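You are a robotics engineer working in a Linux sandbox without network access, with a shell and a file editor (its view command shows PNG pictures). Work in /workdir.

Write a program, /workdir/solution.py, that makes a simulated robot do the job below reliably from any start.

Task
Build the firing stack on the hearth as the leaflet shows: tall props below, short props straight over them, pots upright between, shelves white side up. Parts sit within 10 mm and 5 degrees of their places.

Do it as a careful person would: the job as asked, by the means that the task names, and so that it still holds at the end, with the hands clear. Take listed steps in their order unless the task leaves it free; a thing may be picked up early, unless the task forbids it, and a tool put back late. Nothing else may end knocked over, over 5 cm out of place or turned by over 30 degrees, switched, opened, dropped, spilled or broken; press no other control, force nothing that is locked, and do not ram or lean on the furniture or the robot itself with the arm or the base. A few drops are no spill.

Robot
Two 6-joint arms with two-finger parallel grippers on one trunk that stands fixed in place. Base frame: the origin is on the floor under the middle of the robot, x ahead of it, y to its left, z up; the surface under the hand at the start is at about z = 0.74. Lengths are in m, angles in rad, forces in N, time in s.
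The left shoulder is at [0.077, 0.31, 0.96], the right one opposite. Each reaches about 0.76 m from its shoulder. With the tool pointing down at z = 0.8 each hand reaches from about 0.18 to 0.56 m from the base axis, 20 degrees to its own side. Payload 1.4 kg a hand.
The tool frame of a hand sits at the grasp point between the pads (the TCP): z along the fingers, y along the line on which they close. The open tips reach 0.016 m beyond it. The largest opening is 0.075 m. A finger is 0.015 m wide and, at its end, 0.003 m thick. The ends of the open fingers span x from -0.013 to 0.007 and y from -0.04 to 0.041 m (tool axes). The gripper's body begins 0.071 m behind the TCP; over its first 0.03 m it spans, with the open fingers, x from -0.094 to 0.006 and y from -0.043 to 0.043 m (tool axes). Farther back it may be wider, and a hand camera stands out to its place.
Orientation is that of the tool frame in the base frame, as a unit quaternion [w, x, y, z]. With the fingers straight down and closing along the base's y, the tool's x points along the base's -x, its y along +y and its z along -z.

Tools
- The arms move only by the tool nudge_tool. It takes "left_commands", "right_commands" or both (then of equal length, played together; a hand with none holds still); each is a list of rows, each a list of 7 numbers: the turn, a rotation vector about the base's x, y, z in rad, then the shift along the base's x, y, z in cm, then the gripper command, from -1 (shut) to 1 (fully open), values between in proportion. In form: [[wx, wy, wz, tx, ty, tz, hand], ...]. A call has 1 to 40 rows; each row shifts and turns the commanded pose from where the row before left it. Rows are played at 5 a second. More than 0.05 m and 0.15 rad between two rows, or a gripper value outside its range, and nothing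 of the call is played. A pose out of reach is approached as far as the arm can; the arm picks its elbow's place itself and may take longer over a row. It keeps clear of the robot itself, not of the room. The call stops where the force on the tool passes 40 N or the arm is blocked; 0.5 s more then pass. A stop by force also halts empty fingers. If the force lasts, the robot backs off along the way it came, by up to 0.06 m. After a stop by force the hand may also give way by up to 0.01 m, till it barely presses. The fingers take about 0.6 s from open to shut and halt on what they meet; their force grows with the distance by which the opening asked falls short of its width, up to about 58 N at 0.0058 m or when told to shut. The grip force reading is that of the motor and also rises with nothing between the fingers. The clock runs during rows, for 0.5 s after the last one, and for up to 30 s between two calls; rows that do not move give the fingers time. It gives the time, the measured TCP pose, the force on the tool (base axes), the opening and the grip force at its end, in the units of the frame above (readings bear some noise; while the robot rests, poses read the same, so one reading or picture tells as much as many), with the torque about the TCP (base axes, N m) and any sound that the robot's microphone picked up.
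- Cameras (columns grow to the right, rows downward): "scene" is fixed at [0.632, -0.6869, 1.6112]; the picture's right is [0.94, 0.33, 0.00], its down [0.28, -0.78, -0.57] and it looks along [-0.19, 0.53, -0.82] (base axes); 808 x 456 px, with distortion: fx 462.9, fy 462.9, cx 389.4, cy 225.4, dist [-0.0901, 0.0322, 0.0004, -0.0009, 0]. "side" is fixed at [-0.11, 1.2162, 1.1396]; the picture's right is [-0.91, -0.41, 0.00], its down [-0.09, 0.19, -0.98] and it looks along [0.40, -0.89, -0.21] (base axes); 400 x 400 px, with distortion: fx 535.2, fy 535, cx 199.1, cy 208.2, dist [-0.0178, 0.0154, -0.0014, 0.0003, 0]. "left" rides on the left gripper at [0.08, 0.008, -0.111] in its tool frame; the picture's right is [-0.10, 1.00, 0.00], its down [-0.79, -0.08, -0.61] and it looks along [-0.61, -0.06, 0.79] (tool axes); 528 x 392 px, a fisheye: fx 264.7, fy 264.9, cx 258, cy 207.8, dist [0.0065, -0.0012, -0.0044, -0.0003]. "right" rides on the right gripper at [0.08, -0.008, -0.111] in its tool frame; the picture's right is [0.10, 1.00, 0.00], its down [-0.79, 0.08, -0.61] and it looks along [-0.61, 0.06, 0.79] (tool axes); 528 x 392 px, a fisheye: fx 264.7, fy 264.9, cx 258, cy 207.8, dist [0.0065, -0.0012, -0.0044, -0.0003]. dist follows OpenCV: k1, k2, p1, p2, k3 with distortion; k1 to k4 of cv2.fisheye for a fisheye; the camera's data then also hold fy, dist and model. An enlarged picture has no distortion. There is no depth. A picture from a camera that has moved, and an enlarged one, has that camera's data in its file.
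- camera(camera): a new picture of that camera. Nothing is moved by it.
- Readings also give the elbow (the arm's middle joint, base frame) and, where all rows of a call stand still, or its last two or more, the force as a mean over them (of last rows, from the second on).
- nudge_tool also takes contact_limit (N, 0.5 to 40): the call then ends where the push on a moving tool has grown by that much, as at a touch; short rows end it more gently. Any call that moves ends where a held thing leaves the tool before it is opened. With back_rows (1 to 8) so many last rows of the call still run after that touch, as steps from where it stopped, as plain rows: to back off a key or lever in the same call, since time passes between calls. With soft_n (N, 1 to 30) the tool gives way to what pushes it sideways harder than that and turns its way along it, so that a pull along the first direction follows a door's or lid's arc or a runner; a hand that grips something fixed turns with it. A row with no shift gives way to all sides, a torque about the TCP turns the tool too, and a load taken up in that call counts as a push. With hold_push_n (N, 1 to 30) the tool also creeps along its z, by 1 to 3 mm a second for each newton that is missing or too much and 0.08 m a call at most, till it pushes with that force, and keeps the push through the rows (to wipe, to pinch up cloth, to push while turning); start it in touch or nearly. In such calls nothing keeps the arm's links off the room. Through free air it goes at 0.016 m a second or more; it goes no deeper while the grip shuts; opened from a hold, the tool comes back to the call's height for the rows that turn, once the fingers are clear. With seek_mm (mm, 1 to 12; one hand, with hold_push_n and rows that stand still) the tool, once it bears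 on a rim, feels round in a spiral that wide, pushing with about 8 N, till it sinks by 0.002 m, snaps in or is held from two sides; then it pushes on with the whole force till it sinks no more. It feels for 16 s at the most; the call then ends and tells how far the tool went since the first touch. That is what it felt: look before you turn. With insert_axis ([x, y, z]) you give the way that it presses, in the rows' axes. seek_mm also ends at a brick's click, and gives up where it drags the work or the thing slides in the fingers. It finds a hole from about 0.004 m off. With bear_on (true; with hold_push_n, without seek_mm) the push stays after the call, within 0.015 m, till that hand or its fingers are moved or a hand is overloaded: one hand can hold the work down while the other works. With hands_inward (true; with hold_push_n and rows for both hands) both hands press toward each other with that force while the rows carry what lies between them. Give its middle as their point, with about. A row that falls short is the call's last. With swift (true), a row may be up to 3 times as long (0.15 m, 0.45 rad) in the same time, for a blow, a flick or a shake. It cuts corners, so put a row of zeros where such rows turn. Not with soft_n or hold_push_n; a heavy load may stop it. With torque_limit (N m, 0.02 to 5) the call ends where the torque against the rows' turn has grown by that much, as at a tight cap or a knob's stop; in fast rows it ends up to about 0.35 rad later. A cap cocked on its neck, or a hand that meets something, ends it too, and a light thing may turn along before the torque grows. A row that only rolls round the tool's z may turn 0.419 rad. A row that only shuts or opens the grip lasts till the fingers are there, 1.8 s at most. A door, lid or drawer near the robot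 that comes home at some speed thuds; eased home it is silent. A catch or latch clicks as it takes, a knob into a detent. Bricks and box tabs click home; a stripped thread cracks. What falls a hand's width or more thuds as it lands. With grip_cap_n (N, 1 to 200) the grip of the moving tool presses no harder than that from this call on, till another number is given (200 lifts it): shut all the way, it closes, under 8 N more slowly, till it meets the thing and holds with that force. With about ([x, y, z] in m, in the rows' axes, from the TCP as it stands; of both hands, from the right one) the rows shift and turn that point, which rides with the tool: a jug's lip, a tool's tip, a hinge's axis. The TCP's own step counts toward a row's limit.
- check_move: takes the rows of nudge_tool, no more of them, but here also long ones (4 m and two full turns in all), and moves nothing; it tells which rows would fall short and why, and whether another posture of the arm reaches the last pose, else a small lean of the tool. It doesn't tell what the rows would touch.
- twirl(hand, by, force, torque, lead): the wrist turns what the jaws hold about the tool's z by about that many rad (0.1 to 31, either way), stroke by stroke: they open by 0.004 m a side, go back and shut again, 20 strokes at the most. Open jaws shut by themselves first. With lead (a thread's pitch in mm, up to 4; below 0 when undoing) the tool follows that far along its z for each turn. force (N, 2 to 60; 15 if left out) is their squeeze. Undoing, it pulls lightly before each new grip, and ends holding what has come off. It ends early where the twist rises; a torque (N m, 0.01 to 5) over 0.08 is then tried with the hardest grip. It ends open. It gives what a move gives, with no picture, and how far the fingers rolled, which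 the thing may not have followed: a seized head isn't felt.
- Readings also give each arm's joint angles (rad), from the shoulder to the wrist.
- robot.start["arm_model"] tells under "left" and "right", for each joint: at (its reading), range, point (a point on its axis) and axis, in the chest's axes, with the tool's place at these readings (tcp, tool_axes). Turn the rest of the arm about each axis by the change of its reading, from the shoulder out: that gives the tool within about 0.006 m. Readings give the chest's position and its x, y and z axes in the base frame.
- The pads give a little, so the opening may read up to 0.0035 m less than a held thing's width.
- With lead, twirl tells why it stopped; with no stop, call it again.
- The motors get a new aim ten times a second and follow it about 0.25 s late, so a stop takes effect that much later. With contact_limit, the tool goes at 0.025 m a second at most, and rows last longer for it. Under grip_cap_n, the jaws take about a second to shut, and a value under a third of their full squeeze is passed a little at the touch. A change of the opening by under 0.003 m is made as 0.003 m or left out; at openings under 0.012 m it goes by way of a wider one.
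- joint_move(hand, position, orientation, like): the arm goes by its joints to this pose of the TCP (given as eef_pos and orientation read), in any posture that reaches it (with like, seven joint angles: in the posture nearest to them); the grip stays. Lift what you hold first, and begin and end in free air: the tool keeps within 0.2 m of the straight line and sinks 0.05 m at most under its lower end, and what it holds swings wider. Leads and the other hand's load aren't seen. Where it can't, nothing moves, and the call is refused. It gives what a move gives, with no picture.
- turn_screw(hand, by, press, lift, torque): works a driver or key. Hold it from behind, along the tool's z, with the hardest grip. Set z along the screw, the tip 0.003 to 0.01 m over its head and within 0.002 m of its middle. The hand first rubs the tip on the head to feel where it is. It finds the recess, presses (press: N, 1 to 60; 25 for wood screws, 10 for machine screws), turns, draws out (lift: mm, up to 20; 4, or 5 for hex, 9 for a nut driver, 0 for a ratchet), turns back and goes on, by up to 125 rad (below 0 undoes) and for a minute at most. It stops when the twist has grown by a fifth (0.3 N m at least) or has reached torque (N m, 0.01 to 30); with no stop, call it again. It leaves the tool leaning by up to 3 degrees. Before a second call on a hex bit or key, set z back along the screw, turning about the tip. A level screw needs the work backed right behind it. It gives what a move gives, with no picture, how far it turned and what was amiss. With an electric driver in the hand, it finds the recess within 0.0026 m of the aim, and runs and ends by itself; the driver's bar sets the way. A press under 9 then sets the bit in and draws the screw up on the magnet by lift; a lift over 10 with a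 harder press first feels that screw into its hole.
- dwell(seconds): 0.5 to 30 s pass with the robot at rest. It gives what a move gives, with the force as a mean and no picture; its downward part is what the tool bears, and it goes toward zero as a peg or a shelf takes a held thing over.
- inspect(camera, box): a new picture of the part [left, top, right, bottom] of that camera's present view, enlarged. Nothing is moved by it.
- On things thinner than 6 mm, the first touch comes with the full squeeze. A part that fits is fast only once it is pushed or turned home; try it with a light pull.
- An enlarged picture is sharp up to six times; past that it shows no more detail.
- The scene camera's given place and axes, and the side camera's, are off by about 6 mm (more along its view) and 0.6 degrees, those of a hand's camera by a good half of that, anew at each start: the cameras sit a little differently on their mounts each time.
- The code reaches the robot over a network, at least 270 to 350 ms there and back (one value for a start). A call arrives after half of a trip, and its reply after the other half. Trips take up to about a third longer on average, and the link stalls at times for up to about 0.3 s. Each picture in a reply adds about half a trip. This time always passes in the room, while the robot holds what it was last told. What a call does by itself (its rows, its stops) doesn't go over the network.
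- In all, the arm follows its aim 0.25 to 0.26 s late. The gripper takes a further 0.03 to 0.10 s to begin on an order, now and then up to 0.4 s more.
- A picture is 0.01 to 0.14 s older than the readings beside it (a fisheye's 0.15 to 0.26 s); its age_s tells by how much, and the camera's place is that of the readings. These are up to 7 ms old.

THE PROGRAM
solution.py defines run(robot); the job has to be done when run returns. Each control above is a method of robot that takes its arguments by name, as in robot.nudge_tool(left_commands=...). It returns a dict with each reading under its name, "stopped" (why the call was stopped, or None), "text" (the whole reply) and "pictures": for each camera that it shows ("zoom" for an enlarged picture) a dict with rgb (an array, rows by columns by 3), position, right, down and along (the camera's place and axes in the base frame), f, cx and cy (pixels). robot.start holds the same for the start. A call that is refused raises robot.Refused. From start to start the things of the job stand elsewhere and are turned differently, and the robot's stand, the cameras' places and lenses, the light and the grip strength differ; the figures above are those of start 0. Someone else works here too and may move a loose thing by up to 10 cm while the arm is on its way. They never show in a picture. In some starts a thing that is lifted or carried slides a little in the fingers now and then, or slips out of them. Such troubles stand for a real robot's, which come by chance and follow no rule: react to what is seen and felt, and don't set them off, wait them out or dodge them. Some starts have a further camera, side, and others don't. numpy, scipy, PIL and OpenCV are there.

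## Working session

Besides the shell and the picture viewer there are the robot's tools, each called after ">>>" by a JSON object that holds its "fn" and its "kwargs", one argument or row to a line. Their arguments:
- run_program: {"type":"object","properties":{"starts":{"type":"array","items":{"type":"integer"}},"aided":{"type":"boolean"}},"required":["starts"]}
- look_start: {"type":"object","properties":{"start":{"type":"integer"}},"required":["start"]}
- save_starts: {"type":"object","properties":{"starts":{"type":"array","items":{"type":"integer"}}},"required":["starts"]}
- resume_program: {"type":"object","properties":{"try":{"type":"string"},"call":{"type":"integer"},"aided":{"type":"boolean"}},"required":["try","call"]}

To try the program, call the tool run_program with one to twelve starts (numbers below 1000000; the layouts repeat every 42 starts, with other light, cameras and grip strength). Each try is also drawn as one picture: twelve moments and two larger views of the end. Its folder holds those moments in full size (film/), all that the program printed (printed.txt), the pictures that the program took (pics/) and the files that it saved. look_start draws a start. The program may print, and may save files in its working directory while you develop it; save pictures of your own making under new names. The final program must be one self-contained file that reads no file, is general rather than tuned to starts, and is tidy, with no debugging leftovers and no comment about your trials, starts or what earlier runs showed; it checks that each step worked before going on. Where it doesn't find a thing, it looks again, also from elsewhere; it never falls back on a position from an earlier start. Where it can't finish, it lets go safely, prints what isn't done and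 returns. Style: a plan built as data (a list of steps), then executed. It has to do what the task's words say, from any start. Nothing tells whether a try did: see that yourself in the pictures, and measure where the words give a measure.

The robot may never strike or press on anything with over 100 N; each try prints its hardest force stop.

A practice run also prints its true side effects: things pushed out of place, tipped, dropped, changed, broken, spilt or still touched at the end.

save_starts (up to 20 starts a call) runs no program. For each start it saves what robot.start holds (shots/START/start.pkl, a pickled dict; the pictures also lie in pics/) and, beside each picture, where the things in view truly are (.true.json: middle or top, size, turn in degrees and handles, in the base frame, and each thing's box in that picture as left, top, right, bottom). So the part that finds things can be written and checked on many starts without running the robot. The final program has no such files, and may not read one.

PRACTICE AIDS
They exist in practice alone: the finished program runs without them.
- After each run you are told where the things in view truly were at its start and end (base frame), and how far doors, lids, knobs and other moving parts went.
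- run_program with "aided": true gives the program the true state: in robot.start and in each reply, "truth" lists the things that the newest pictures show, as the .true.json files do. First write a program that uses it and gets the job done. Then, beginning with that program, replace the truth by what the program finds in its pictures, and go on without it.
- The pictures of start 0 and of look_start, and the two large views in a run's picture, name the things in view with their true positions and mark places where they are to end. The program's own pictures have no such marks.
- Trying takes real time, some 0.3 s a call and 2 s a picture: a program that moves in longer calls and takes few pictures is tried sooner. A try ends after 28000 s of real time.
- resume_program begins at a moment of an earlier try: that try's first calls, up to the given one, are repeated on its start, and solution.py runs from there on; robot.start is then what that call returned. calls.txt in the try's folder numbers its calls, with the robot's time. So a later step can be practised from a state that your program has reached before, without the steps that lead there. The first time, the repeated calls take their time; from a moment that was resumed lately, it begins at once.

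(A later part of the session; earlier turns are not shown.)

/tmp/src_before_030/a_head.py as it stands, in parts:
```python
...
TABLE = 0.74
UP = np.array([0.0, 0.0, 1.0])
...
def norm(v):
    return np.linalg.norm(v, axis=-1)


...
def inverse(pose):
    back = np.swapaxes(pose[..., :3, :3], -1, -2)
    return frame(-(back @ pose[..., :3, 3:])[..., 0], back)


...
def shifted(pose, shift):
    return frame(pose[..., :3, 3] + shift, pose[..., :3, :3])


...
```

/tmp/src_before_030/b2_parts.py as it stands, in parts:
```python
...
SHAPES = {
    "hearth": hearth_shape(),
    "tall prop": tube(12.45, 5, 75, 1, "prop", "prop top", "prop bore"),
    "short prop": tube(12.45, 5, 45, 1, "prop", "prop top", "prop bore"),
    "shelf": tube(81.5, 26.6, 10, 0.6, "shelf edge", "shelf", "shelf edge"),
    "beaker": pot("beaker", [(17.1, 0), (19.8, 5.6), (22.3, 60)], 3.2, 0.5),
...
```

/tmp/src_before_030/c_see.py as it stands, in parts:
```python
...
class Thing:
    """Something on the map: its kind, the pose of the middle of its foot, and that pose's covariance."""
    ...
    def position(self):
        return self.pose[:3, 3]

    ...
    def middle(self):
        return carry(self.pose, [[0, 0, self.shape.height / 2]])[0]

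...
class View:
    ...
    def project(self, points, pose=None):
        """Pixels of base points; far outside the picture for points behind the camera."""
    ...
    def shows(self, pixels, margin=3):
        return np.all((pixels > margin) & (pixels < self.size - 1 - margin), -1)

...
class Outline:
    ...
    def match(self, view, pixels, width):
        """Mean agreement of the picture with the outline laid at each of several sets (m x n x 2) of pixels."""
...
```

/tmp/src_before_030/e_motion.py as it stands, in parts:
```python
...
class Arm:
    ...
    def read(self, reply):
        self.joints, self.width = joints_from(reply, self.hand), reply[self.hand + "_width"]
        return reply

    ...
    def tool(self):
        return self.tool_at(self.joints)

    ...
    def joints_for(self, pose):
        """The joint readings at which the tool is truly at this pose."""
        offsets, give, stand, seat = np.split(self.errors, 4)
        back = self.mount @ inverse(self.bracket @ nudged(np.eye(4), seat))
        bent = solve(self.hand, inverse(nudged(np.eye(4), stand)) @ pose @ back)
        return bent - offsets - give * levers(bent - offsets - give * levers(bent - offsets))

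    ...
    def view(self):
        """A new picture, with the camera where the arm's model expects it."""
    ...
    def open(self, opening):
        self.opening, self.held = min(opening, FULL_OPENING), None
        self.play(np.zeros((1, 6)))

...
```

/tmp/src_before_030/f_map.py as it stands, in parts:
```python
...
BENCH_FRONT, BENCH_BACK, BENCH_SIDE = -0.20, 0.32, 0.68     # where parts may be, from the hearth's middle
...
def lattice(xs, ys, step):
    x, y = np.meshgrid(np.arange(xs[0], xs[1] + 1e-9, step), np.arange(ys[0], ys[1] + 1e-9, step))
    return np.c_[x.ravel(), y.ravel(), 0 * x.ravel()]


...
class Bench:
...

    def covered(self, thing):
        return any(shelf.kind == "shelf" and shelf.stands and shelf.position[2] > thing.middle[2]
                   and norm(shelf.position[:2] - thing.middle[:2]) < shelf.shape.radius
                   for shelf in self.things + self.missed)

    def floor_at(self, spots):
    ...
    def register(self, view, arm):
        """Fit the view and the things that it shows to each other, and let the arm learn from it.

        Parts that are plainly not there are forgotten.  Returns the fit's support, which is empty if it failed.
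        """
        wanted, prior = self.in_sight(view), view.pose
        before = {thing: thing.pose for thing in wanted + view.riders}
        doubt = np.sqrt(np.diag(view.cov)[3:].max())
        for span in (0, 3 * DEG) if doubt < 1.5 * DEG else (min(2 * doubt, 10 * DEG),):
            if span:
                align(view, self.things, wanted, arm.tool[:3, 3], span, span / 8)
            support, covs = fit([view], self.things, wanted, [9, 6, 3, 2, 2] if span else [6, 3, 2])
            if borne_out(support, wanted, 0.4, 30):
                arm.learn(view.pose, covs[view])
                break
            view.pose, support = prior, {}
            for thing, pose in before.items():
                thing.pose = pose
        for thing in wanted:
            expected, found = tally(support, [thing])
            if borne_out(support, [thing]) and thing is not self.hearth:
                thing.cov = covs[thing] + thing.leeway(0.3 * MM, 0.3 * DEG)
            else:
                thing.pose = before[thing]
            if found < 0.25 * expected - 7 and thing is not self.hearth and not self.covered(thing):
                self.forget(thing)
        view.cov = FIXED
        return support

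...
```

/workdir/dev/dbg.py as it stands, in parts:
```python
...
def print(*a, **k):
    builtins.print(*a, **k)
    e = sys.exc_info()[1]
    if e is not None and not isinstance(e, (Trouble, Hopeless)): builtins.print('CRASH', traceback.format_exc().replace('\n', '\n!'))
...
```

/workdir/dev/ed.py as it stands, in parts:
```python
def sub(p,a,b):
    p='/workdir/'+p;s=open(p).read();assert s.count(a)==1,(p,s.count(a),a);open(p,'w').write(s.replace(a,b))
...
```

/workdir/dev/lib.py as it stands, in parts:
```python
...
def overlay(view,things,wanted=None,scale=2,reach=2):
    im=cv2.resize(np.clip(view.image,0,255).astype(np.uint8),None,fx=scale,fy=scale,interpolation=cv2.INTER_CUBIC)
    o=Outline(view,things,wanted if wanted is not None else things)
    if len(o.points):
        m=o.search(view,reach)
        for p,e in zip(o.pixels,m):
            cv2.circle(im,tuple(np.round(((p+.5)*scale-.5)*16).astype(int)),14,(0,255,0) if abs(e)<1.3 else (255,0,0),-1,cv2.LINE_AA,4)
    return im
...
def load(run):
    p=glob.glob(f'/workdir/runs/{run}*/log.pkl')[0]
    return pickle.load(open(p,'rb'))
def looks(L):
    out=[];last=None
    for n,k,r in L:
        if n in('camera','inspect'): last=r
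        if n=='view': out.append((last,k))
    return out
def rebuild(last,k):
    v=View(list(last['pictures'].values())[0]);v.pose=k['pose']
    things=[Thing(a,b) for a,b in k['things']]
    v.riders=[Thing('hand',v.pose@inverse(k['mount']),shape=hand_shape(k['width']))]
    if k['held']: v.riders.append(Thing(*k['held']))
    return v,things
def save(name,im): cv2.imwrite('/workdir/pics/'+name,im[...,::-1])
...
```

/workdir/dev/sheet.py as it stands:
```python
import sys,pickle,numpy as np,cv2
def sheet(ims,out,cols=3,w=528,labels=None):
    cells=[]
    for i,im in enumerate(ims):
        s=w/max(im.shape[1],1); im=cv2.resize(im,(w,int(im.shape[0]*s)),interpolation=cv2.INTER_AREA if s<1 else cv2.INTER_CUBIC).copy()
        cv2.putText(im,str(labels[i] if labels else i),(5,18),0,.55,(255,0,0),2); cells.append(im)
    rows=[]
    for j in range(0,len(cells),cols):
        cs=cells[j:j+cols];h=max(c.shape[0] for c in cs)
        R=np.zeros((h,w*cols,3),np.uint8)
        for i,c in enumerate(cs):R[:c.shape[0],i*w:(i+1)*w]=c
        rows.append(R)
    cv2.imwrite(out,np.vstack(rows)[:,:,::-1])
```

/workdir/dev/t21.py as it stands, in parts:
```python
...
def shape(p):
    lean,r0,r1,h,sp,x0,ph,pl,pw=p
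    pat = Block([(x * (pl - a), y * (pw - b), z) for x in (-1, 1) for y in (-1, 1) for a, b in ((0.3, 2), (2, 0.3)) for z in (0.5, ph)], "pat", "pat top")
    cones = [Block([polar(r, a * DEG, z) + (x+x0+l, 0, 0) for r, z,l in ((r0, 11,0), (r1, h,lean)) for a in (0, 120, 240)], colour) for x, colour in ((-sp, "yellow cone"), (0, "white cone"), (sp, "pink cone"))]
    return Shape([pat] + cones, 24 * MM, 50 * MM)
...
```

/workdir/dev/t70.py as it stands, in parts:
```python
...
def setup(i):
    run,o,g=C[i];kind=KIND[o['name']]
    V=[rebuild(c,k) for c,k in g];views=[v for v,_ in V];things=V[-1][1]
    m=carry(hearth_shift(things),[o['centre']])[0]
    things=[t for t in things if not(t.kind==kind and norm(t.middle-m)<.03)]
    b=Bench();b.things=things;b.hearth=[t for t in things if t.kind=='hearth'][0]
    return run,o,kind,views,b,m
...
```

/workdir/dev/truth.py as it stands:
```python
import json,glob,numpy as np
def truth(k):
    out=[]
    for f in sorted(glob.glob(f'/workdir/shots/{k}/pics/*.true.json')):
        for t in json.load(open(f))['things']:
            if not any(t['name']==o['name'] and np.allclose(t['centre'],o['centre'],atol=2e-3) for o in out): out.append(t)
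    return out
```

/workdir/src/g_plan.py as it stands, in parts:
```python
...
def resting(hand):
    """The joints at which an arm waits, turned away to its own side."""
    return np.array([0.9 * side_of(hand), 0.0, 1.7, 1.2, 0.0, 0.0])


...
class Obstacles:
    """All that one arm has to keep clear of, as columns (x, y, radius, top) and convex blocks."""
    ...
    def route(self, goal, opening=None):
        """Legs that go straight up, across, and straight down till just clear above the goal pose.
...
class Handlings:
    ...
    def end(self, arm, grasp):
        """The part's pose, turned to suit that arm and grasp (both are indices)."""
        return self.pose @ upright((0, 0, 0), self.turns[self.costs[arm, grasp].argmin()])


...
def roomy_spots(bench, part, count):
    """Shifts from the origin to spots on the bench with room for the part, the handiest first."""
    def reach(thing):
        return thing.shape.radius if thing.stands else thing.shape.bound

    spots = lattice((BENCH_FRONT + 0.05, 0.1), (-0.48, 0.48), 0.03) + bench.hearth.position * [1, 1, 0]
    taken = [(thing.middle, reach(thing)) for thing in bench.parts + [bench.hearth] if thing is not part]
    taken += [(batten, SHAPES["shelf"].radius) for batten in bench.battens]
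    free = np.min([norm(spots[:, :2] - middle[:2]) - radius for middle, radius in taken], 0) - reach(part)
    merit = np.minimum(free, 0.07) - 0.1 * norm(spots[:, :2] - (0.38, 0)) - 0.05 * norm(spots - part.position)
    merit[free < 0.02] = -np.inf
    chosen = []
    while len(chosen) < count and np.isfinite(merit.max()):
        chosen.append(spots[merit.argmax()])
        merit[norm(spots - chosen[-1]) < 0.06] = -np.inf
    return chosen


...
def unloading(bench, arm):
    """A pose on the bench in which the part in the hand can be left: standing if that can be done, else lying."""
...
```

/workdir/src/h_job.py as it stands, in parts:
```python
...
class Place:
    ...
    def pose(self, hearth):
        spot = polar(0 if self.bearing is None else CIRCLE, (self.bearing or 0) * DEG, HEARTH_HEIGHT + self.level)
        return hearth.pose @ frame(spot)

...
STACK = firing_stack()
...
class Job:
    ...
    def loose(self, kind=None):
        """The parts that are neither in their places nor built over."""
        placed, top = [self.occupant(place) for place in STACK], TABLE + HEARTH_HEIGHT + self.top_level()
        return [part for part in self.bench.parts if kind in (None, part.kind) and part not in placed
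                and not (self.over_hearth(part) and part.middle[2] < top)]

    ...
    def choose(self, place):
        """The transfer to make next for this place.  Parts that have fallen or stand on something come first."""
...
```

```bash
cd /workdir; cat dev/ov.py; cat src/c_see.py | sed -n 1,330p
```

```text
from lib import *
s,L=load(sys.argv[1]);K=looks(L)
ims=[]
for i in map(int,sys.argv[2:]):
    v,things=rebuild(*K[i])
    ims.append(overlay(v,things,[t for t in things]+v.riders[1:],scale=float(os.environ.get("S",1.3))))
while len(ims)%2 and len(ims)>1: ims.append(0*ims[0])
save('ov.png',np.vstack([np.hstack(ims[i:i+2]) for i in range(0,len(ims),2)]))


# ------------------------------------------------------------------------------------------ seeing

FIXED = np.zeros((6, 6))
LENS_FIELD = 1.03
SHADE_BLIND = np.eye(3) - 0.7 / 3       # counts a change of hue for more than a change of brightness


def hues(colours):
    logs = np.log(np.asarray(colours, float) + 4)
    return logs - logs.mean(-1, keepdims=True)


class Thing:
    """Something on the map: its kind, the pose of the middle of its foot, and that pose's covariance."""

    def __init__(self, kind, pose, cov=FIXED, shape=None):
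        self.kind, self.pose, self.cov = kind, pose, cov
        self.shape = shape or SHAPES[kind]

    @property
    def position(self):
        return self.pose[:3, 3]

    @property
    def middle(self):
        return carry(self.pose, [[0, 0, self.shape.height / 2]])[0]

    @property
    def corners(self):
        return carry(self.pose, self.shape.corners)

    @property
    def stands(self):
        return tilt_of(self.pose) < 1e-4

    def pierces(self, other):
        """Whether its axis runs into the other thing, so that both cannot be there."""
        axis = carry(inverse(other.pose) @ self.pose, np.outer(np.linspace(0.15, 0.85, 8), UP) * self.shape.height)
        reach = other.shape.radius + self.stands * min(self.shape.radius, other.shape.radius) / 2
        return np.any((norm(axis[:, :2]) < reach) & (axis[:, 2] > 0) & (axis[:, 2] < other.shape.height))

    def leeway(self, shift, spin):
        """The covariance of its being off by that much; a thing that stands keeps its height and stays upright."""
        if self.stands:
            return spread(shift, shift, 0, 0, 0, 0 if is_round(self.kind) else spin)
        return pivoted(spread(shift, shift, shift / 2, spin, spin, spin), frame(self.middle), self.position)


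class View:
    """A picture with its lens, the believed pose of its camera, and what rides along with that camera."""

    def __init__(self, picture):
        self.image = cv2.GaussianBlur(np.asarray(picture["rgb"], np.float32), (0, 0), 0.6)
        self.size = np.array(self.image.shape[1::-1])
        axes = np.column_stack([picture[key] for key in ("right", "down", "along")])
        self.given = frame(picture["position"], Rotation.from_matrix(axes).as_matrix())
        self.pose, self.cov, self.riders, self.blurs = self.given, FIXED, [], {}
        self.focal = np.array([picture["f"], picture.get("fy", picture["f"])], float)
        self.centre = np.array([picture["cx"], picture["cy"]], float)
        self.model, self.dist = picture.get("model"), picture.get("dist")
        self.enlarged = self.dist is None
        self.murk = 25 if self.enlarged else 8      # brightness below which changes count for less

    def project(self, points, pose=None):
        """Pixels of base points; far outside the picture for points behind the camera."""
        x, y, z = np.moveaxis(carry(inverse(self.pose if pose is None else pose), points), -1, 0)
        r, k = np.hypot(x, y) + 1e-12, self.dist
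        angle = np.arctan2(r, z)
        if self.model == "fisheye":
            a2 = angle * angle
            scale = angle * (1 + a2 * (k[0] + a2 * (k[1] + a2 * (k[2] + a2 * k[3])))) / r
            u, v = x * scale, y * scale
        else:
            u, v = x / np.maximum(z, 1e-6), y / np.maximum(z, 1e-6)
            if k is not None:
                r2 = u * u + v * v
                scale = 1 + r2 * (k[0] + r2 * (k[1] + r2 * k[4]))
                u, v = (u * scale + 2 * k[2] * u * v + k[3] * (r2 + 2 * u * u),
                        v * scale + 2 * k[3] * u * v + k[2] * (r2 + 2 * v * v))
        return np.where((angle < LENS_FIELD)[..., None], np.stack([u, v], -1) * self.focal + self.centre, -1e3)

    def shows(self, pixels, margin=3):
        return np.all((pixels > margin) & (pixels < self.size - 1 - margin), -1)

    @cached_property
    def grey(self):
        """The picture's colour cast, taken from the greyer half of its well lit pixels."""
        pixels = self.image[::6, ::6].reshape(-1, 3)
        tints = hues(pixels[pixels.mean(1) > 0.8 * np.median(pixels)])
        return np.median(tints[norm(tints) <= np.median(norm(tints))], 0)

    def softened(self, width):
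        """The logarithm of the picture, blurred for comparing colours that many pixels to each side of an edge."""
        if width not in self.blurs:
            logs = np.log(cv2.GaussianBlur(self.image, (0, 0), 0.5 * width) + self.murk)
            self.blurs[width] = logs @ SHADE_BLIND.astype(np.float32)
        return self.blurs[width]


def loosened(views):
    """Copies of the views, whose cameras a fit may shift a little."""
    twins = [copy(view) for view in views]
    for twin in twins:
        twin.cov, twin.riders = spread(*[0.5 * MM] * 3, 0, 0, 0), [copy(rider) for rider in twin.riders]
    return twins


def sample(image, pixels):
    """Bilinear values of an image at an array (n x m x 2) of pixels."""
    pixels = np.asarray(pixels, np.float32)
    return np.concatenate([cv2.remap(image, pixels[i:i + 30000], None, cv2.INTER_LINEAR,
                                     borderMode=cv2.BORDER_REPLICATE) for i in range(0, len(pixels), 30000)])


def cast(things, eye, rays):
    """Distance, colour and owner (index into things, or -1) of what each ray meets first."""
    depth = np.full(len(rays), np.inf)
    colour, owner = np.zeros(len(rays), int), np.full(len(rays), -1)
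    for index, thing in enumerate(things):
        to = thing.middle - eye
        near = np.flatnonzero(to @ to - np.maximum(rays @ to, 0) ** 2 < thing.shape.bound ** 2)
        if len(near):
            origin, local = carry(inverse(thing.pose), [eye])[0], rays[near] @ thing.pose[:3, :3]
            for part in thing.shape.parts:
                t, c = part.hit(origin, local)
                first = t < depth[near]
                depth[near[first]], colour[near[first]], owner[near[first]] = t[first], c[first], index
    return depth, colour, owner


class Outline:
    """The edges that the wanted things should show in a view, with the change of colour across each."""

    def __init__(self, view, things, wanted, spacing=4.0):
        scene = list(things) + [rider for rider in view.riders if rider not in things]
        eye = view.pose[:3, 3]
        points, tangents, owners = [np.zeros((0, 3))], [np.zeros((0, 3))], [np.zeros(0, int)]
        for thing in wanted:
            step = spacing * norm(thing.middle - eye) / view.focal[0]
            for part in thing.shape.parts:
                p, t = part.edges(carry(inverse(thing.pose), [eye])[0], step)
                points.append(carry(thing.pose, p))
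                tangents.append(t @ thing.pose[:3, :3].T)
                owners.append(np.full(len(p), scene.index(thing)))
        points, tangents, owners = (np.concatenate(a) for a in (points, tangents, owners))
        keep = view.shows(view.project(points))
        points, tangents, owners = points[keep], tangents[keep], owners[keep]

        rays, distance = unit(points - eye), norm(points - eye)
        across = unit(np.cross(rays, tangents)) / view.focal[0]
        (d0, c0, o0), (d1, c1, o1) = (cast(scene, eye, unit(rays + s * across)) for s in (-0.03, 0.03))
        keep = ((c0 != c1) | (o0 != o1)) & ((o0 == owners) | (o1 == owners))
        keep &= np.abs(np.minimum(d0, d1) - distance) < 4 * MM
        points, tangents, owners, rays, across, c0, c1, o0, o1 = (
            a[keep] for a in (points, tangents, owners, rays, across, c0, c1, o0, o1))
        # A part that has tipped over turns its side to the light, and its own faces may be shaded in any way.
        tipped = np.array([thing.kind != "hand" and tilt_of(thing.pose) > 25 * DEG for thing in scene] + [False])
        light, any_colour = 0.35 * tipped[:, None], tipped[owners] & (o0 == o1) | view.enlarged
        wide0, wide1 = (cast(scene, eye, unit(rays + s * across))[1] for s in (-1.7, 1.7))
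        contrast = (LOG_COLOURS[wide1] + light[o1] - LOG_COLOURS[wide0] - light[o0]) @ SHADE_BLIND

        pixels = view.project(points)
        along = unit(view.project(points + 1e-5 * tangents) - pixels)
        normals = np.c_[-along[:, 1], along[:, 0]]
        normals *= np.sign(np.sum(normals * (view.project(points + 0.1 * across) - pixels), 1))[:, None]
        keep = (norm(contrast) > 0.09) | any_colour & (wide0 != wide1)
        self.points, self.pixels, self.normals = points[keep], pixels[keep], normals[keep]
        self.contrast, self.any_colour = contrast[keep], any_colour[keep]
        self.clean = ((wide0 == c0) & (wide1 == c1))[keep]
        self.owners = np.array([wanted.index(thing) if thing in wanted else -1 for thing in scene])[owners[keep]]

    def likeness(self, change):
        """How well changes of colour (n x m x 3) agree with the expected ones; about 1 for a good match."""
        size, way = np.maximum(norm(self.contrast), 0.01)[:, None], unit(self.contrast)[:, None]
        agreed = np.sum(change * way, -1)
        score = (agreed - 0.5 * norm((change - agreed[..., None] * way) @ SHADE_BLIND)) / size
        score[self.any_colour] = norm(change[self.any_colour]) / 0.16 - 0.15
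        return score

    def search(self, view, reach):
        """Offset (pixels, along the normal) of the best edge within reach of each point; nan if none."""
        offsets = np.arange(-reach - 1.5, reach + 1.51, 0.5)
        strip = sample(view.image, self.pixels[:, None] + offsets[:, None] * self.normals[:, None])
        change = (strip[:, 4:] - strip[:, :-4]) / (strip.mean(1, keepdims=True) + view.murk) @ SHADE_BLIND
        score, offsets = self.likeness(change), offsets[2:-2]
        before, here, after = score[:, :-2], score[:, 1:-1], score[:, 2:]
        peaks = (here >= before) & (here > after) & (here > 0.15)
        merit = np.where(peaks, np.minimum(here, 0.7) * np.exp(-0.5 * (offsets[1:-1] / reach) ** 2), 0)
        rows, best = np.arange(len(score)), merit.argmax(1)
        a, b, c = before[rows, best], here[rows, best], after[rows, best]
        fine = 0.25 * (a - c) / np.minimum(a - 2 * b + c, -1e-9)
        return np.where(merit[rows, best] > 0, offsets[1:-1][best] + fine, np.nan)

    def match(self, view, pixels, width):
        """Mean agreement of the picture with the outline laid at each of several sets (m x n x 2) of pixels."""
        width = max(1.5, round(2 * width) / 2)
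        logs = view.softened(width)
        pixels, side = np.swapaxes(pixels, 0, 1), width * self.normals[:, None]
        score = np.clip(self.likeness(sample(logs, pixels + side) - sample(logs, pixels - side)), -0.3, 0.8)
        return np.mean(score * view.shows(pixels), 0)


def fit(views, things, wanted, reaches):
    """Move the cameras and the wanted things, within their covariances, till their edges lie on the pictures'.

    Returns for each view and thing the count of expected edge points and of those that were found, and
    the covariance of each camera and thing after the fit.
    """
    bodies = list(views) + list(wanted)
    priors = [body.pose for body in bodies]
    stiffness = [np.linalg.inv(body.cov + 1e-14 * np.eye(6)) for body in bodies]
    for reach in reaches:
        rows, misses, sigmas, tallies = [], [], [], []
        for v, view in enumerate(views):
            seen = [t for t in wanted if t in view.riders or not any(t in other.riders for other in views)]
            outline = Outline(view, things, seen)
            if not len(outline.points):
                continue
            miss = outline.search(view, reach)
            slope = np.stack([np.sum((view.project(outline.points + 1e-5 * axis) - outline.pixels)
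                                     * outline.normals, 1) / 1e-5 for axis in np.eye(3)], 1)
            row, sigma = np.zeros((len(miss), 6 * len(bodies))), np.where(outline.clean, 0.5, 1.2)
            for k, thing in enumerate(seen):
                own, at = outline.owners == k, 6 * bodies.index(thing)
                row[own, at:at + 6] = np.c_[slope[own], np.cross(outline.points[own] - thing.position, slope[own])]
                if thing not in view.riders:
                    lever = outline.points[own] - view.pose[:3, 3]
                    row[own, 6 * v:6 * v + 6] = -np.c_[slope[own], np.cross(lever, slope[own])]
                sigma[own] *= np.sqrt(1 + own.sum() / 40)
                tallies.append((view, thing, sum(map(len, misses)) + np.flatnonzero(own)))
            rows.append(row), misses.append(miss), sigmas.append(sigma)
        rows, misses = np.vstack(rows + [np.zeros((0, 6 * len(bodies)))]), np.concatenate(misses + [[]])
        sigmas, found = np.concatenate(sigmas + [[]]), np.isfinite(misses)
        misses = np.where(found, misses, 0)
        normal, pull = np.zeros((6 * len(bodies),) * 2), np.zeros(6 * len(bodies))
        for i, body in enumerate(bodies):
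            normal[6 * i:6 * i + 6, 6 * i:6 * i + 6] = stiffness[i]
            pull[6 * i:6 * i + 6] = stiffness[i] @ difference(priors[i], body.pose)
        step = np.zeros(len(pull))
        for scale in np.geomspace(reach, max(0.2 * reach, 0.6), 5):
            weight = found / (1 + ((misses - rows @ step) / scale) ** 2) ** 2 / sigmas ** 2
            information = normal + rows.T @ (weight[:, None] * rows)
            step = np.linalg.solve(information, pull + rows.T @ (weight * misses))
        for i, body in reversed(list(enumerate(bodies))):
            moved = nudged(body.pose, step[6 * i:6 * i + 6])
            if body in views:
                ride = moved @ inverse(body.pose)
                for rider in body.riders:
                    rider.pose = ride @ rider.pose
                    if rider in wanted:
                        priors[bodies.index(rider)] = ride @ priors[bodies.index(rider)]
            body.pose = moved
    good = found & (np.abs(misses - rows @ step) < 1.3)
    support = {(view, thing): (len(own), int(good[own].sum())) for view, thing, own in tallies}
    cov = np.linalg.inv(information)
    return support, {body: cov[6 * i:6 * i + 6, 6 * i:6 * i + 6] for i, body in enumerate(bodies)}


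def align(view, things, wanted, pivot, span, step):
    """Turn the camera about the pivot, by up to span about each axis, to where the outline matches best."""
    outline = Outline(view, things, wanted, spacing=7.0)
    if not len(outline.points):
        return
    ticks = np.arange(-round(span / step), round(span / step) + 1) * step
    spins = np.array([s for s in itertools.product(ticks, repeat=3) if norm(np.array(s)) < 1.15 * span])
    rides = frame(pivot, turn(spins)) @ frame(-pivot)
    score = outline.match(view, view.project(outline.points, rides @ view.pose), 0.55 * step * view.focal[0])
    ride = rides[score.argmax()]
    for body in [view] + view.riders:
        body.pose = ride @ body.pose


def tally(support, things):
    """Expected and found edge points of some things, over all the views of a fit."""
    return np.sum([(0, 0)] + [counts for (_, thing), counts in support.items() if thing in things], 0)


def borne_out(support, things, share=0.55, least=14):
    expected, found = tally(support, things)
    return found >= max(least, share * expected)


def true_colour(view, things, part):
    """How many sample pixels should show a coloured face of the part, and how many of them do."""
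    eye, distance = view.pose[:3, 3], norm(part.middle - view.pose[:3, 3])
    ticks = np.linspace(-1, 1, 30) * part.shape.bound
    across = unit(np.cross(part.middle - eye, view.pose[:3, 0]))
    along = unit(np.cross(part.middle - eye, across))
    points = part.middle + np.array(list(itertools.product(ticks, ticks))) @ np.array([across, along])
    scene = [part] + [thing for thing in things if thing is not part] + view.riders
    pixel = 1.5 * distance / view.focal[0]
    casts = [cast(scene, eye, unit(points + pixel * way - eye)) for way in (across, -across, along, -along)]
    pixels, expected = view.project(points), hues(np.exp(LOG_COLOURS))[casts[0][1]]
    keep = np.all([owner == 0 for _, _, owner in casts], 0) & view.shows(pixels) & (norm(expected) > 0.15)
    if not keep.any():
        return np.zeros(2)
    seen = hues(sample(view.image, pixels[keep][:, None])[:, 0]) - view.grey
    agreed = np.sum(seen * unit(expected[keep]), 1)
    astray = norm(seen - agreed[:, None] * unit(expected[keep]))
    return np.array([keep.sum(), np.sum((agreed > 0.4 * norm(expected[keep])) & (astray < 0.07 + 0.3 * agreed))])


SLIDES = np.array([(x * MM, 0, z * MM, 0, swing * DEG, 0) for x in range(-20, 21, 2)
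                   for z in range(-8, 33, 2) for swing in range(-28, 29, 4)])


def track_load(view, things, part, tool):
    """Fit the held part to an enlarged view, allowing for a slide or a swing between the pads."""
    def oddness(poses):
        step = difference(poses @ frame(part.shape.height / 2 * UP), believed @ frame(part.shape.height / 2 * UP))
        drop = np.maximum(-step[..., 2:3], 0)
        return 12 * norm(step[..., :3] + drop * UP) + 3 * drop[..., 0] + 0.7 * norm(step[..., 3:])

    believed, guesses = part.pose, [part.pose]
    outline = Outline(view, things, [part], spacing=9.0)
    if len(outline.points):
        moves = tool @ nudged(np.eye(4), SLIDES) @ inverse(tool)
        scores = outline.match(view, view.project(carry(moves, outline.points)), 3.5) - 0.4 * oddness(moves @ believed)
        for _ in range(5):
            guesses.append(moves[scores.argmax()] @ believed)
            scores[norm((SLIDES - SLIDES[scores.argmax()]) * (1, 1, 1, 0, 0.03, 0)) < 4 * MM] = -1
    part.cov = pivoted(spread(0.7 * MM, 0.4 * MM, 0.7 * MM, 0.4 * DEG, 0.6 * DEG, 0.4 * DEG), tool, part.position)
    results = [(0.35, believed)]
    for part.pose in guesses:
        expected, found = tally(fit([view], things, [part], [6, 4, 3, 2])[0], [part])
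        results.append((found / (expected + 10) - oddness(part.pose) + 0.07 * (len(results) == 1), part.pose))
    part.cov, part.pose = FIXED, max(results, key=lambda result: result[0])[1]
```

```bash
cd /workdir; cat > dev/t85.py <<'E'
# all FORGETs in the logs: were they true or false, and what did the look show
from lib import *
import re
out=[]
for f in sorted(glob.glob('/workdir/runs/0[23]*/log.txt')):
    lines=open(f).read().split('\n')
    for i,l in enumerate(lines):
        m=re.match(r'FORGET (.*?) \[(.*?)\] err\[(.*?)\] tilt (.*?)/(\d+)',l)
        if m:
            e=norm(np.array(m[3].split(),float));nxt=[x for x in lines[i+1:i+4] if x.startswith('   look')];why=[x for x in lines[i+1:i+6] if re.match('set|bring|look|find',x)]
            if e<6 and abs(float(m[4])-int(m[5]))<8: print(f.split('/')[-2],m[1],m[2],f'{e:.1f}',(nxt[0][3:9]+nxt[0][nxt[0].find('LOW'):] if nxt else ''),(why[0].split(': ')[-1] if why else ''))
E
python3 dev/t85.py; S=1.2 python3 dev/ov.py 031_start85 58 59
```

```text
020_start26 beaker  507.2 -199.7  761.3 1.0  the beaker is not seen where it should be
023_start30 beaker  269.9 -288.6  770.  0.6  the fingers were held up on their way round the beaker
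025_start49 cone pack 402.8 109.6 765.  2.4 look18LOW ('cone pack', (99, 1)) a cone pack is not where it was
025_start52 vase  748.6 -177.6  771.  1.8  no way was found to grasp the vase
025_start52 vase  749.9 -176.7  771.  1.4  no way was found to grasp the vase
025_start52 vase  750.1 -176.8  771.  1.2  no way was found to grasp the vase
025_start52 vase  750. -177.  771. 1.0  no way was found to grasp the vase
025_start52 vase  750.6 -176.6  771.  1.4  no way was found to grasp the vase
025_start52 vase  751.  -176.5  771.  1.7  no way was found to grasp the vase
025_start52 vase  750.4 -176.9  771.  1.1  no way was found to grasp the vase
025_start52 vase  750.3 -176.8  771.  1.2  no way was found to grasp the vase
025_start52 vase  749.9 -177.9  771.  0.4  no way was found to grasp the vase
025_start52 vase  750.2 -177.   771.  1.0  no way was found to grasp the vase
025_start52 vase  749.4 -178.   771.  0.9  no way was found to grasp the vase
025_start52 vase  750.1 -176.6  771.  1.4  no way was found to grasp the vase
026_start52 bowl 475.7 346.1 756.  1.9  the bowl is not seen where it should be
026_start52 bowl 638.5 484.5 756.  0.8  the bowl is not seen where it should be
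026_start52 bowl 475.1 345.7 756.  1.3  the bowl is not seen where it should be
026_start52 bowl 475.4 345.7 756.  1.6  the bowl is not seen where it should be
026_start52 bowl 475.  345.8 756.  1.2  the bowl is not seen where it should be
026_start52 bowl 474.8 345.8 756.  1.0  the bowl is not seen where it should be
026_start52 bowl 474.4 345.9 756.  0.6  the bowl is not seen where it should be
026_start62 tall prop 543.6  52.2 817.5 1.1 look64LOW ('tall prop', (30, 0)) a tall prop is not where it was
026_start62 bowl 385.5 452.6 756.  0.5  the bowl is not seen where it should be
026_start62 bowl 384.9 451.9 756.  0.6  the bowl is not seen where it should be
026_start62 bowl 384.4 451.5 756.  1.1  the bowl is not seen where it should be
026_start62 bowl 384.4 451.  756.  1.6  the bowl is not seen where it should be
026_start62 bowl 384.4 451.3 756.  1.3  the bowl is not seen where it should be
026_start62 bowl 384.2 451.  756.  1.6  the bowl is not seen where it should be
026_start62 bowl 384.4 451.3 756.  1.3  the bowl is not seen where it should be
026_start62 bowl 384.3 451.3 756.  1.4  the bowl is not seen where it should be
026_start62 bowl 384.3 451.2 756.  1.4  the bowl is not seen where it should be
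026_start62 bowl 384.4 451.3 756.  1.3  the bowl is not seen where it should be
026_start62 bowl 384.2 451.  756.  1.7  the bowl is not seen where it should be
026_start62 bowl 384.2 451.  756.  1.7  the bowl is not seen where it should be
026_start62 bowl 384.6 451.1 756.  1.4  the bowl is not seen where it should be
026_start63 bowl 495.4 449.9 756.  0.3  the bowl is not seen where it should be
028_start56 bowl 445.7 428.1 754.5 2.3  no way was found to grasp the bowl
028_start56 bowl 444.7 429.3 755.1 1.2  no way was found to grasp the bowl
028_start56 bowl 445.7 427.4 755.2 2.3  no way was found to grasp the bowl
028_start56 bowl 445.8 427.1 754.7 2.8  no way was found to grasp the bowl
028_start56 bowl 446.  427.5 754.8 2.6  no way was found to grasp the bowl
028_start56 bowl 446.  427.3 754.8 2.7  no way was found to grasp the bowl
028_start56 bowl 446.1 427.3 754.7 2.8  no way was found to grasp the bowl
028_start56 bowl 445.7 427.  754.9 2.7  no way was found to grasp the bowl
028_start56 bowl 446.2 427.4 754.8 2.8  no way was found to grasp the bowl
028_start56 bowl 446.1 427.4 754.6 2.9  no way was found to grasp the bowl
028_start56 bowl 445.6 427.1 754.9 2.6  no way was found to grasp the bowl
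028_start56 bowl 446.  427.3 754.1 3.1  no way was found to grasp the bowl
028_start56 bowl 445.7 427.1 755.1 2.5  no way was found to grasp the bowl
028_start61 bowl 636.8  14.1 756.  1.7  the fingers were held up on their way round the bowl
028_start61 bowl 476.9 389.9 754.8 1.6  no way was found to grasp the bowl
028_start61 bowl 476.7 389.3 753.9 2.3  no way was found to grasp the bowl
028_start61 bowl 476.8 389.3 754.  2.2  no way was found to grasp the bowl
028_start61 bowl 476.7 389.3 754.2 2.0  no way was found to grasp the bowl
028_start61 bowl 476.5 389.4 754.1 2.0  no way was found to grasp the bowl
028_start61 bowl 476.7 389.5 753.5 2.6  no way was found to grasp the bowl
028_start61 bowl 476.7 389.5 754.3 1.8  no way was found to grasp the bowl
028_start61 bowl 477.1 389.3 753.9 2.4  no way was found to grasp the bowl
028_start61 bowl 476.9 389.4 754.2 2.1  no way was found to grasp the bowl
028_start61 bowl 476.8 389.2 753.7 2.5  no way was found to grasp the bowl
028_start61 bowl 477.1 389.4 753.  3.2  no way was found to grasp the bowl
028_start61 bowl 477.1 389.3 753.9 2.4  no way was found to grasp the bowl
030_start71 bowl 605.5   8.4 756.  0.8  the bowl is not seen where it should be
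031_start117 short prop 404.9   8.7 887.5 0.7 look89LOW ('beaker', (32, 10)) ('short prop', (103, 13)) a short prop is not where it was
031_start85 beaker 565.4 -56.1 810.  0.1 look59LOW ('beaker', (38, 1)) a beaker is not where it was
031_start91 cone pack 414.3 102.9 765.  2.3 look18LOW ('cone pack', (79, 2)) a cone pack is not where it was
031_start91 bowl 674.9 309.6 756.  0.8  the fingers were held up on their way round the bowl
```

View /workdir/pics/ov.png

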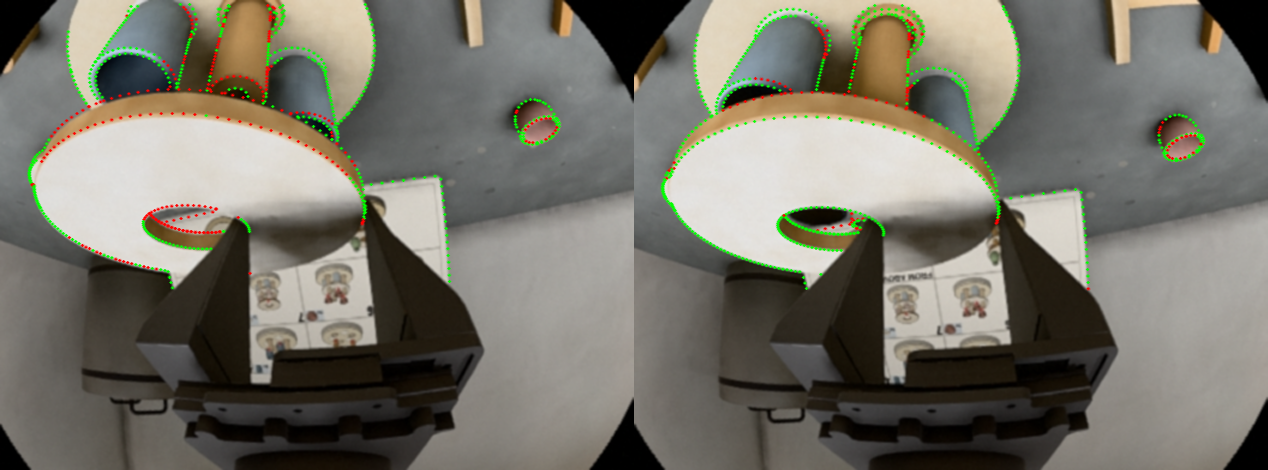

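```bash
cd /workdir; grep -n "FORGET bowl" -B3 -A1 runs/030_start71/log.txt | cut -c1-160; cat > dev/ov2.py <<'E'
from lib import *
ims=[]
for a in sys.argv[1:]:
    run,i=a.split(':');s,L=load(run);K=looks(L);last,k=K[int(i)]
    v,things=rebuild(last,k);things+=[Thing(a,b) for a,b in k['missed']]
    ims.append(overlay(v,things,[t for t in things]+v.riders[1:],scale=float(os.environ.get("S",1.2))))
while len(ims)%2 and len(ims)>1: ims.append(0*ims[0])
save('ov.png',np.vstack([np.hstack(ims[i:i+2]) for i in range(0,len(ims),2)]))
E
python3 dev/ov2.py 031_start91:18 031_start117:89; grep -n "look89\b" -B6 -A2 runs/031_start117/log.txt | cut -c1-200;  grep -n "look18\b" -B6 -A2 runs/031_start91/log.txt | cut -c1-200
```

```text
50-   #39 t122 r follow n25 cmd [331.6 396.2 -89.5] did [333.1 389.1 -86.6] at [599.5   5.6 857.1] lag [ 1.5  1.1 -3.7] F [-4.7 -3.4 -0.9] w75.1 g0.1 
51-   #40 t124 r open n2 cmd [0. 0. 0.] did [0.2 0.1 0.4] at [599.7   5.7 857.5] lag [-0.2 -0.1 -0.4] F [ 0.1 -0.1 -0.6] w60.9 g0.0 
52-   look18 r [328 144] corr [ 2.2 -0.2 -1.3 -0.8 -0.3 -0.4] LOW ('bowl', (90, 19))
53:FORGET bowl [605.5   8.4 756. ] err[-0.7  0.4  0. ] tilt 0.0/0
54-bring forward what the stack would hem in: the bowl is not seen where it should be
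465-   #388 t723 r settle n2 cmd [-2.8 -0.6 -7. ] did [ -3.5  -0.4 -10.3] at [ 692.7 -185.3  763.1] lag [-3.5 -2.5 -8. ] F [0.6 0.3 0.5] w61.0 g0.1 
466-   #389 t724 r settle n2 cmd [ 0.2 -0.2  1.6] did [-2.3 -0.1 -4.4] at [ 690.5 -185.5  758.7] lag [-1.  -2.6 -2.1] F [ 1.2 -1.  -0.4] w61.0 g0.0 
467-   #390 t727 r shut n4 cmd [0. 0. 0.] did [3.7 0.3 6.8] at [ 694.2 -185.2  765.5] lag [ -7.4  -3.3 -13. ] F [ 3.4 -0.7  1.9] w45.1 g11.1 
468-PUT [459.5   7.2 865. ]
469-   #391 t734 r follow n31 cmd [-238.3  194.9  203.1] did [-235.2  193.4  193. ] at [458.9   8.3 958.5] lag [-3.4 -1.7 -8.1] F [-0.2 -0.3 -0.7] w45.1 g11.9 
470-FORGET short prop [404.9   8.7 887.5] err[0.3 0.3 0.5] tilt 0.0/0
471:   look89 r [558 330] corr [ 4.8 -2.3  2.1  0.2 -1.3 -2. ] LOW ('beaker', (32, 10)) ('short prop', (103, 13))
472-set a bowl at 300 degrees, 85 mm over the hearth: a short prop is not where it was
473-PUT [ 523.8 -305.3  740. ]
47-   look17 r [787 646] corr [ 0.1 -1.5  0.4  0.1 -0.  -0.1] 
48-SURVEY lacking [] hearth [ 545.8 -108.7  740. ] -0.5 leaflet [(array([249.4, -85.6,   0. ]), 2)] mounts [ 7.3  1.9 -4.5] [-3.1 -0.2 -1.5]
49-TAKE tall prop right pitch 33/33 tilt 0/0 cost 0.6 at [466.6 136.9 740. ] cpu 51
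50-   #39 t130 r follow n28 cmd [133.9 576.8 -77.3] did [137.5 569.9 -77.6] at [464.2 133.  863.8] lag [-1.2  0.9 -4.1] F [-1.7 -2.3 -0.6] w75.1 g0.1 
51-   #40 t131 r open n2 cmd [0. 0. 0.] did [-0.1 -0.1 -1. ] at [464.1 132.9 862.8] lag [0.1 0.1 1. ] F [ 1.4  0.5 -0.1] w38.1 g0.1 
52-FORGET cone pack [414.3 102.9 765. ] err[ 1.6 -1.6  0. ] tilt 0.0/0 yaw 92/92.0
53:   look18 r [720 510] corr [ 1.2 -3.6 -1.6 -0.6 -0.  -0.1] LOW ('cone pack', (79, 2))
54-set a tall prop at 0 degrees, 0 mm over the hearth: a cone pack is not where it was
55-SEARCH ['cone pack'] cpu 51
```

View /workdir/pics/ov.png

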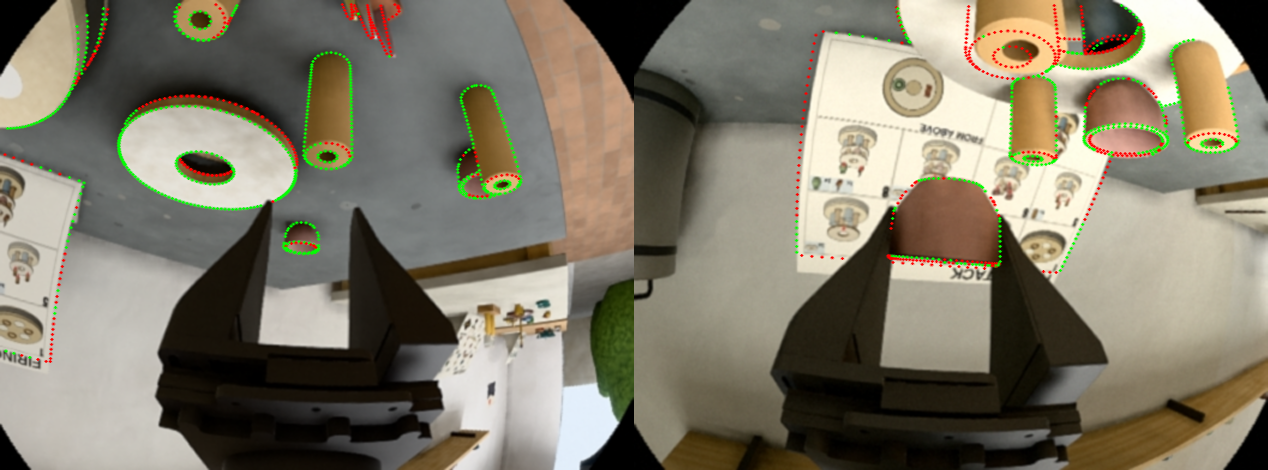

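```bash
cd /workdir; python3 - <<'E'
import sys; sys.path.insert(0,'dev')
from ed import sub
sub('src/f_map.py','''    def covered(self, thing):
        return any(shelf.kind == "shelf" and shelf.stands and shelf.position[2] > thing.middle[2]
                   and norm(shelf.position[:2] - thing.middle[:2]) < shelf.shape.radius
                   for shelf in self.things + self.missed)
''','''    def in_plain_view(self, view, part):
        """Whether the part is well within the picture, and not in the shade of a shelf."""
        return view.shows(view.project([part.middle]), 40)[0] and not any(
            shelf.kind == "shelf" and shelf.middle[2] > part.middle[2]
            and norm(shelf.middle[:2] - part.middle[:2]) < shelf.shape.radius
            for shelf in self.things + self.missed + view.riders)
''')
sub('src/f_map.py','and thing is not self.hearth and not self.covered(thing):','and thing is not self.hearth and self.in_plain_view(view, thing):')
sub('src/g_plan.py','''    """Shifts from the origin to spots on the bench with room for the part, the handiest first."""
    def reach(thing):
        return thing.shape.radius if thing.stands else thing.shape.bound

    spots = lattice((BENCH_FRONT + 0.05, 0.1), (-0.48, 0.48), 0.03) + bench.hearth.position * [1, 1, 0]
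    taken = [(thing.middle, reach(thing)) for thing in bench.parts + [bench.hearth] if thing is not part]
    taken += [(batten, SHAPES["shelf"].radius) for batten in bench.battens]
''','''    """Shifts from the origin to spots on the bench with room for the part, the handiest first.

    For a shelf these are above all the empty battens.
    """
    def reach(thing):
        return thing.shape.radius if thing.stands else thing.shape.bound

    spots = lattice((BENCH_FRONT + 0.05, 0.1), (-0.48, 0.48), 0.03) + bench.hearth.position * [1, 1, 0]
    taken = [(thing.middle, reach(thing)) for thing in bench.parts + [bench.hearth] if thing is not part]
    chosen = [batten - TABLE * UP for batten in bench.battens if part.kind == "shelf"
              and all(norm(batten[:2] - middle[:2]) > radius + part.shape.radius for middle, radius in taken)]
    taken += [(batten, SHAPES["shelf"].radius) for batten in bench.battens]
''')
sub('src/g_plan.py','''    merit[free < 0.02] = -np.inf
    chosen = []
''','''    merit[free < 0.02] = -np.inf
''')
E
grep -n "covered" src/*.py
cat > dev/t86.py <<'E'
# can each shelf, once over the stack, be left again?
from t82 import *
for k in range(int(sys.argv[1]),40,2):
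    J=setup(k);B=J.bench;out=[]
    for pl in STACK:
        if pl.kind!='shelf':
            if J.loose(pl.kind): min(J.loose(pl.kind),key=lambda p:p.position[0]).pose=pl.pose(B.hearth)
            continue
        m=J.choose(pl);a=m.arm;a.held=m.part;a.in_hand=inverse(m.grasp.pose);a.width=.056;B.things.remove(m.part);a.joints=a.joints_for(shifted(m.end@m.grasp.pose,.012*UP));m.part.pose=a.tool@a.in_hand
        try:
            e=unloading(B,a);Obstacles(B,a).route(e@inverse(a.in_hand));out.append(f'{e[2,3]:.3f}')
        except Trouble as t: out.append('FAIL '+str(t))
        a.held=None;m.part.pose=m.end;B.things.append(m.part);a.joints=resting(a.hand)
    print(k,*out,end=' | ')
E
cd dev; (python3 t86.py 0 > /tmp/a.txt & python3 t86.py 1 > /tmp/b.txt; wait); cat /tmp/a.txt /tmp/b.txt
```

```text
0 0.754 0.754 | 2 0.754 0.754 | 4 0.754 0.740 | 6 0.754 0.754 | 8 0.754 0.754 | 10 0.754 0.740 | 12 0.754 0.740 | 14 0.754 0.740 | 16 0.754 0.740 | 18 0.754 0.740 | 20 0.740 0.740 | 22 0.754 0.754 | 24 0.754 0.754 | 26 0.754 0.754 | 28 0.754 0.754 | 30 0.754 0.754 | 32 0.754 0.740 | 34 0.754 0.754 | 36 0.754 0.740 | 38 0.754 0.740 | 1 0.754 0.740 | 3 0.754 0.754 | 5 0.740 0.740 | 7 0.754 0.740 | 9 0.740 0.740 | 11 0.740 0.740 | 13 0.754 0.754 | 15 0.754 0.754 | 17 0.740 0.740 | 19 0.754 0.754 | 21 0.754 0.754 | 23 0.740 0.740 | 25 0.754 0.740 | 27 0.754 0.740 | 29 0.754 0.754 | 31 0.754 0.754 | 33 0.754 0.754 | 35 0.740 0.754 | 37 0.754 0.754 | 39 0.754 0.754 | 
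```

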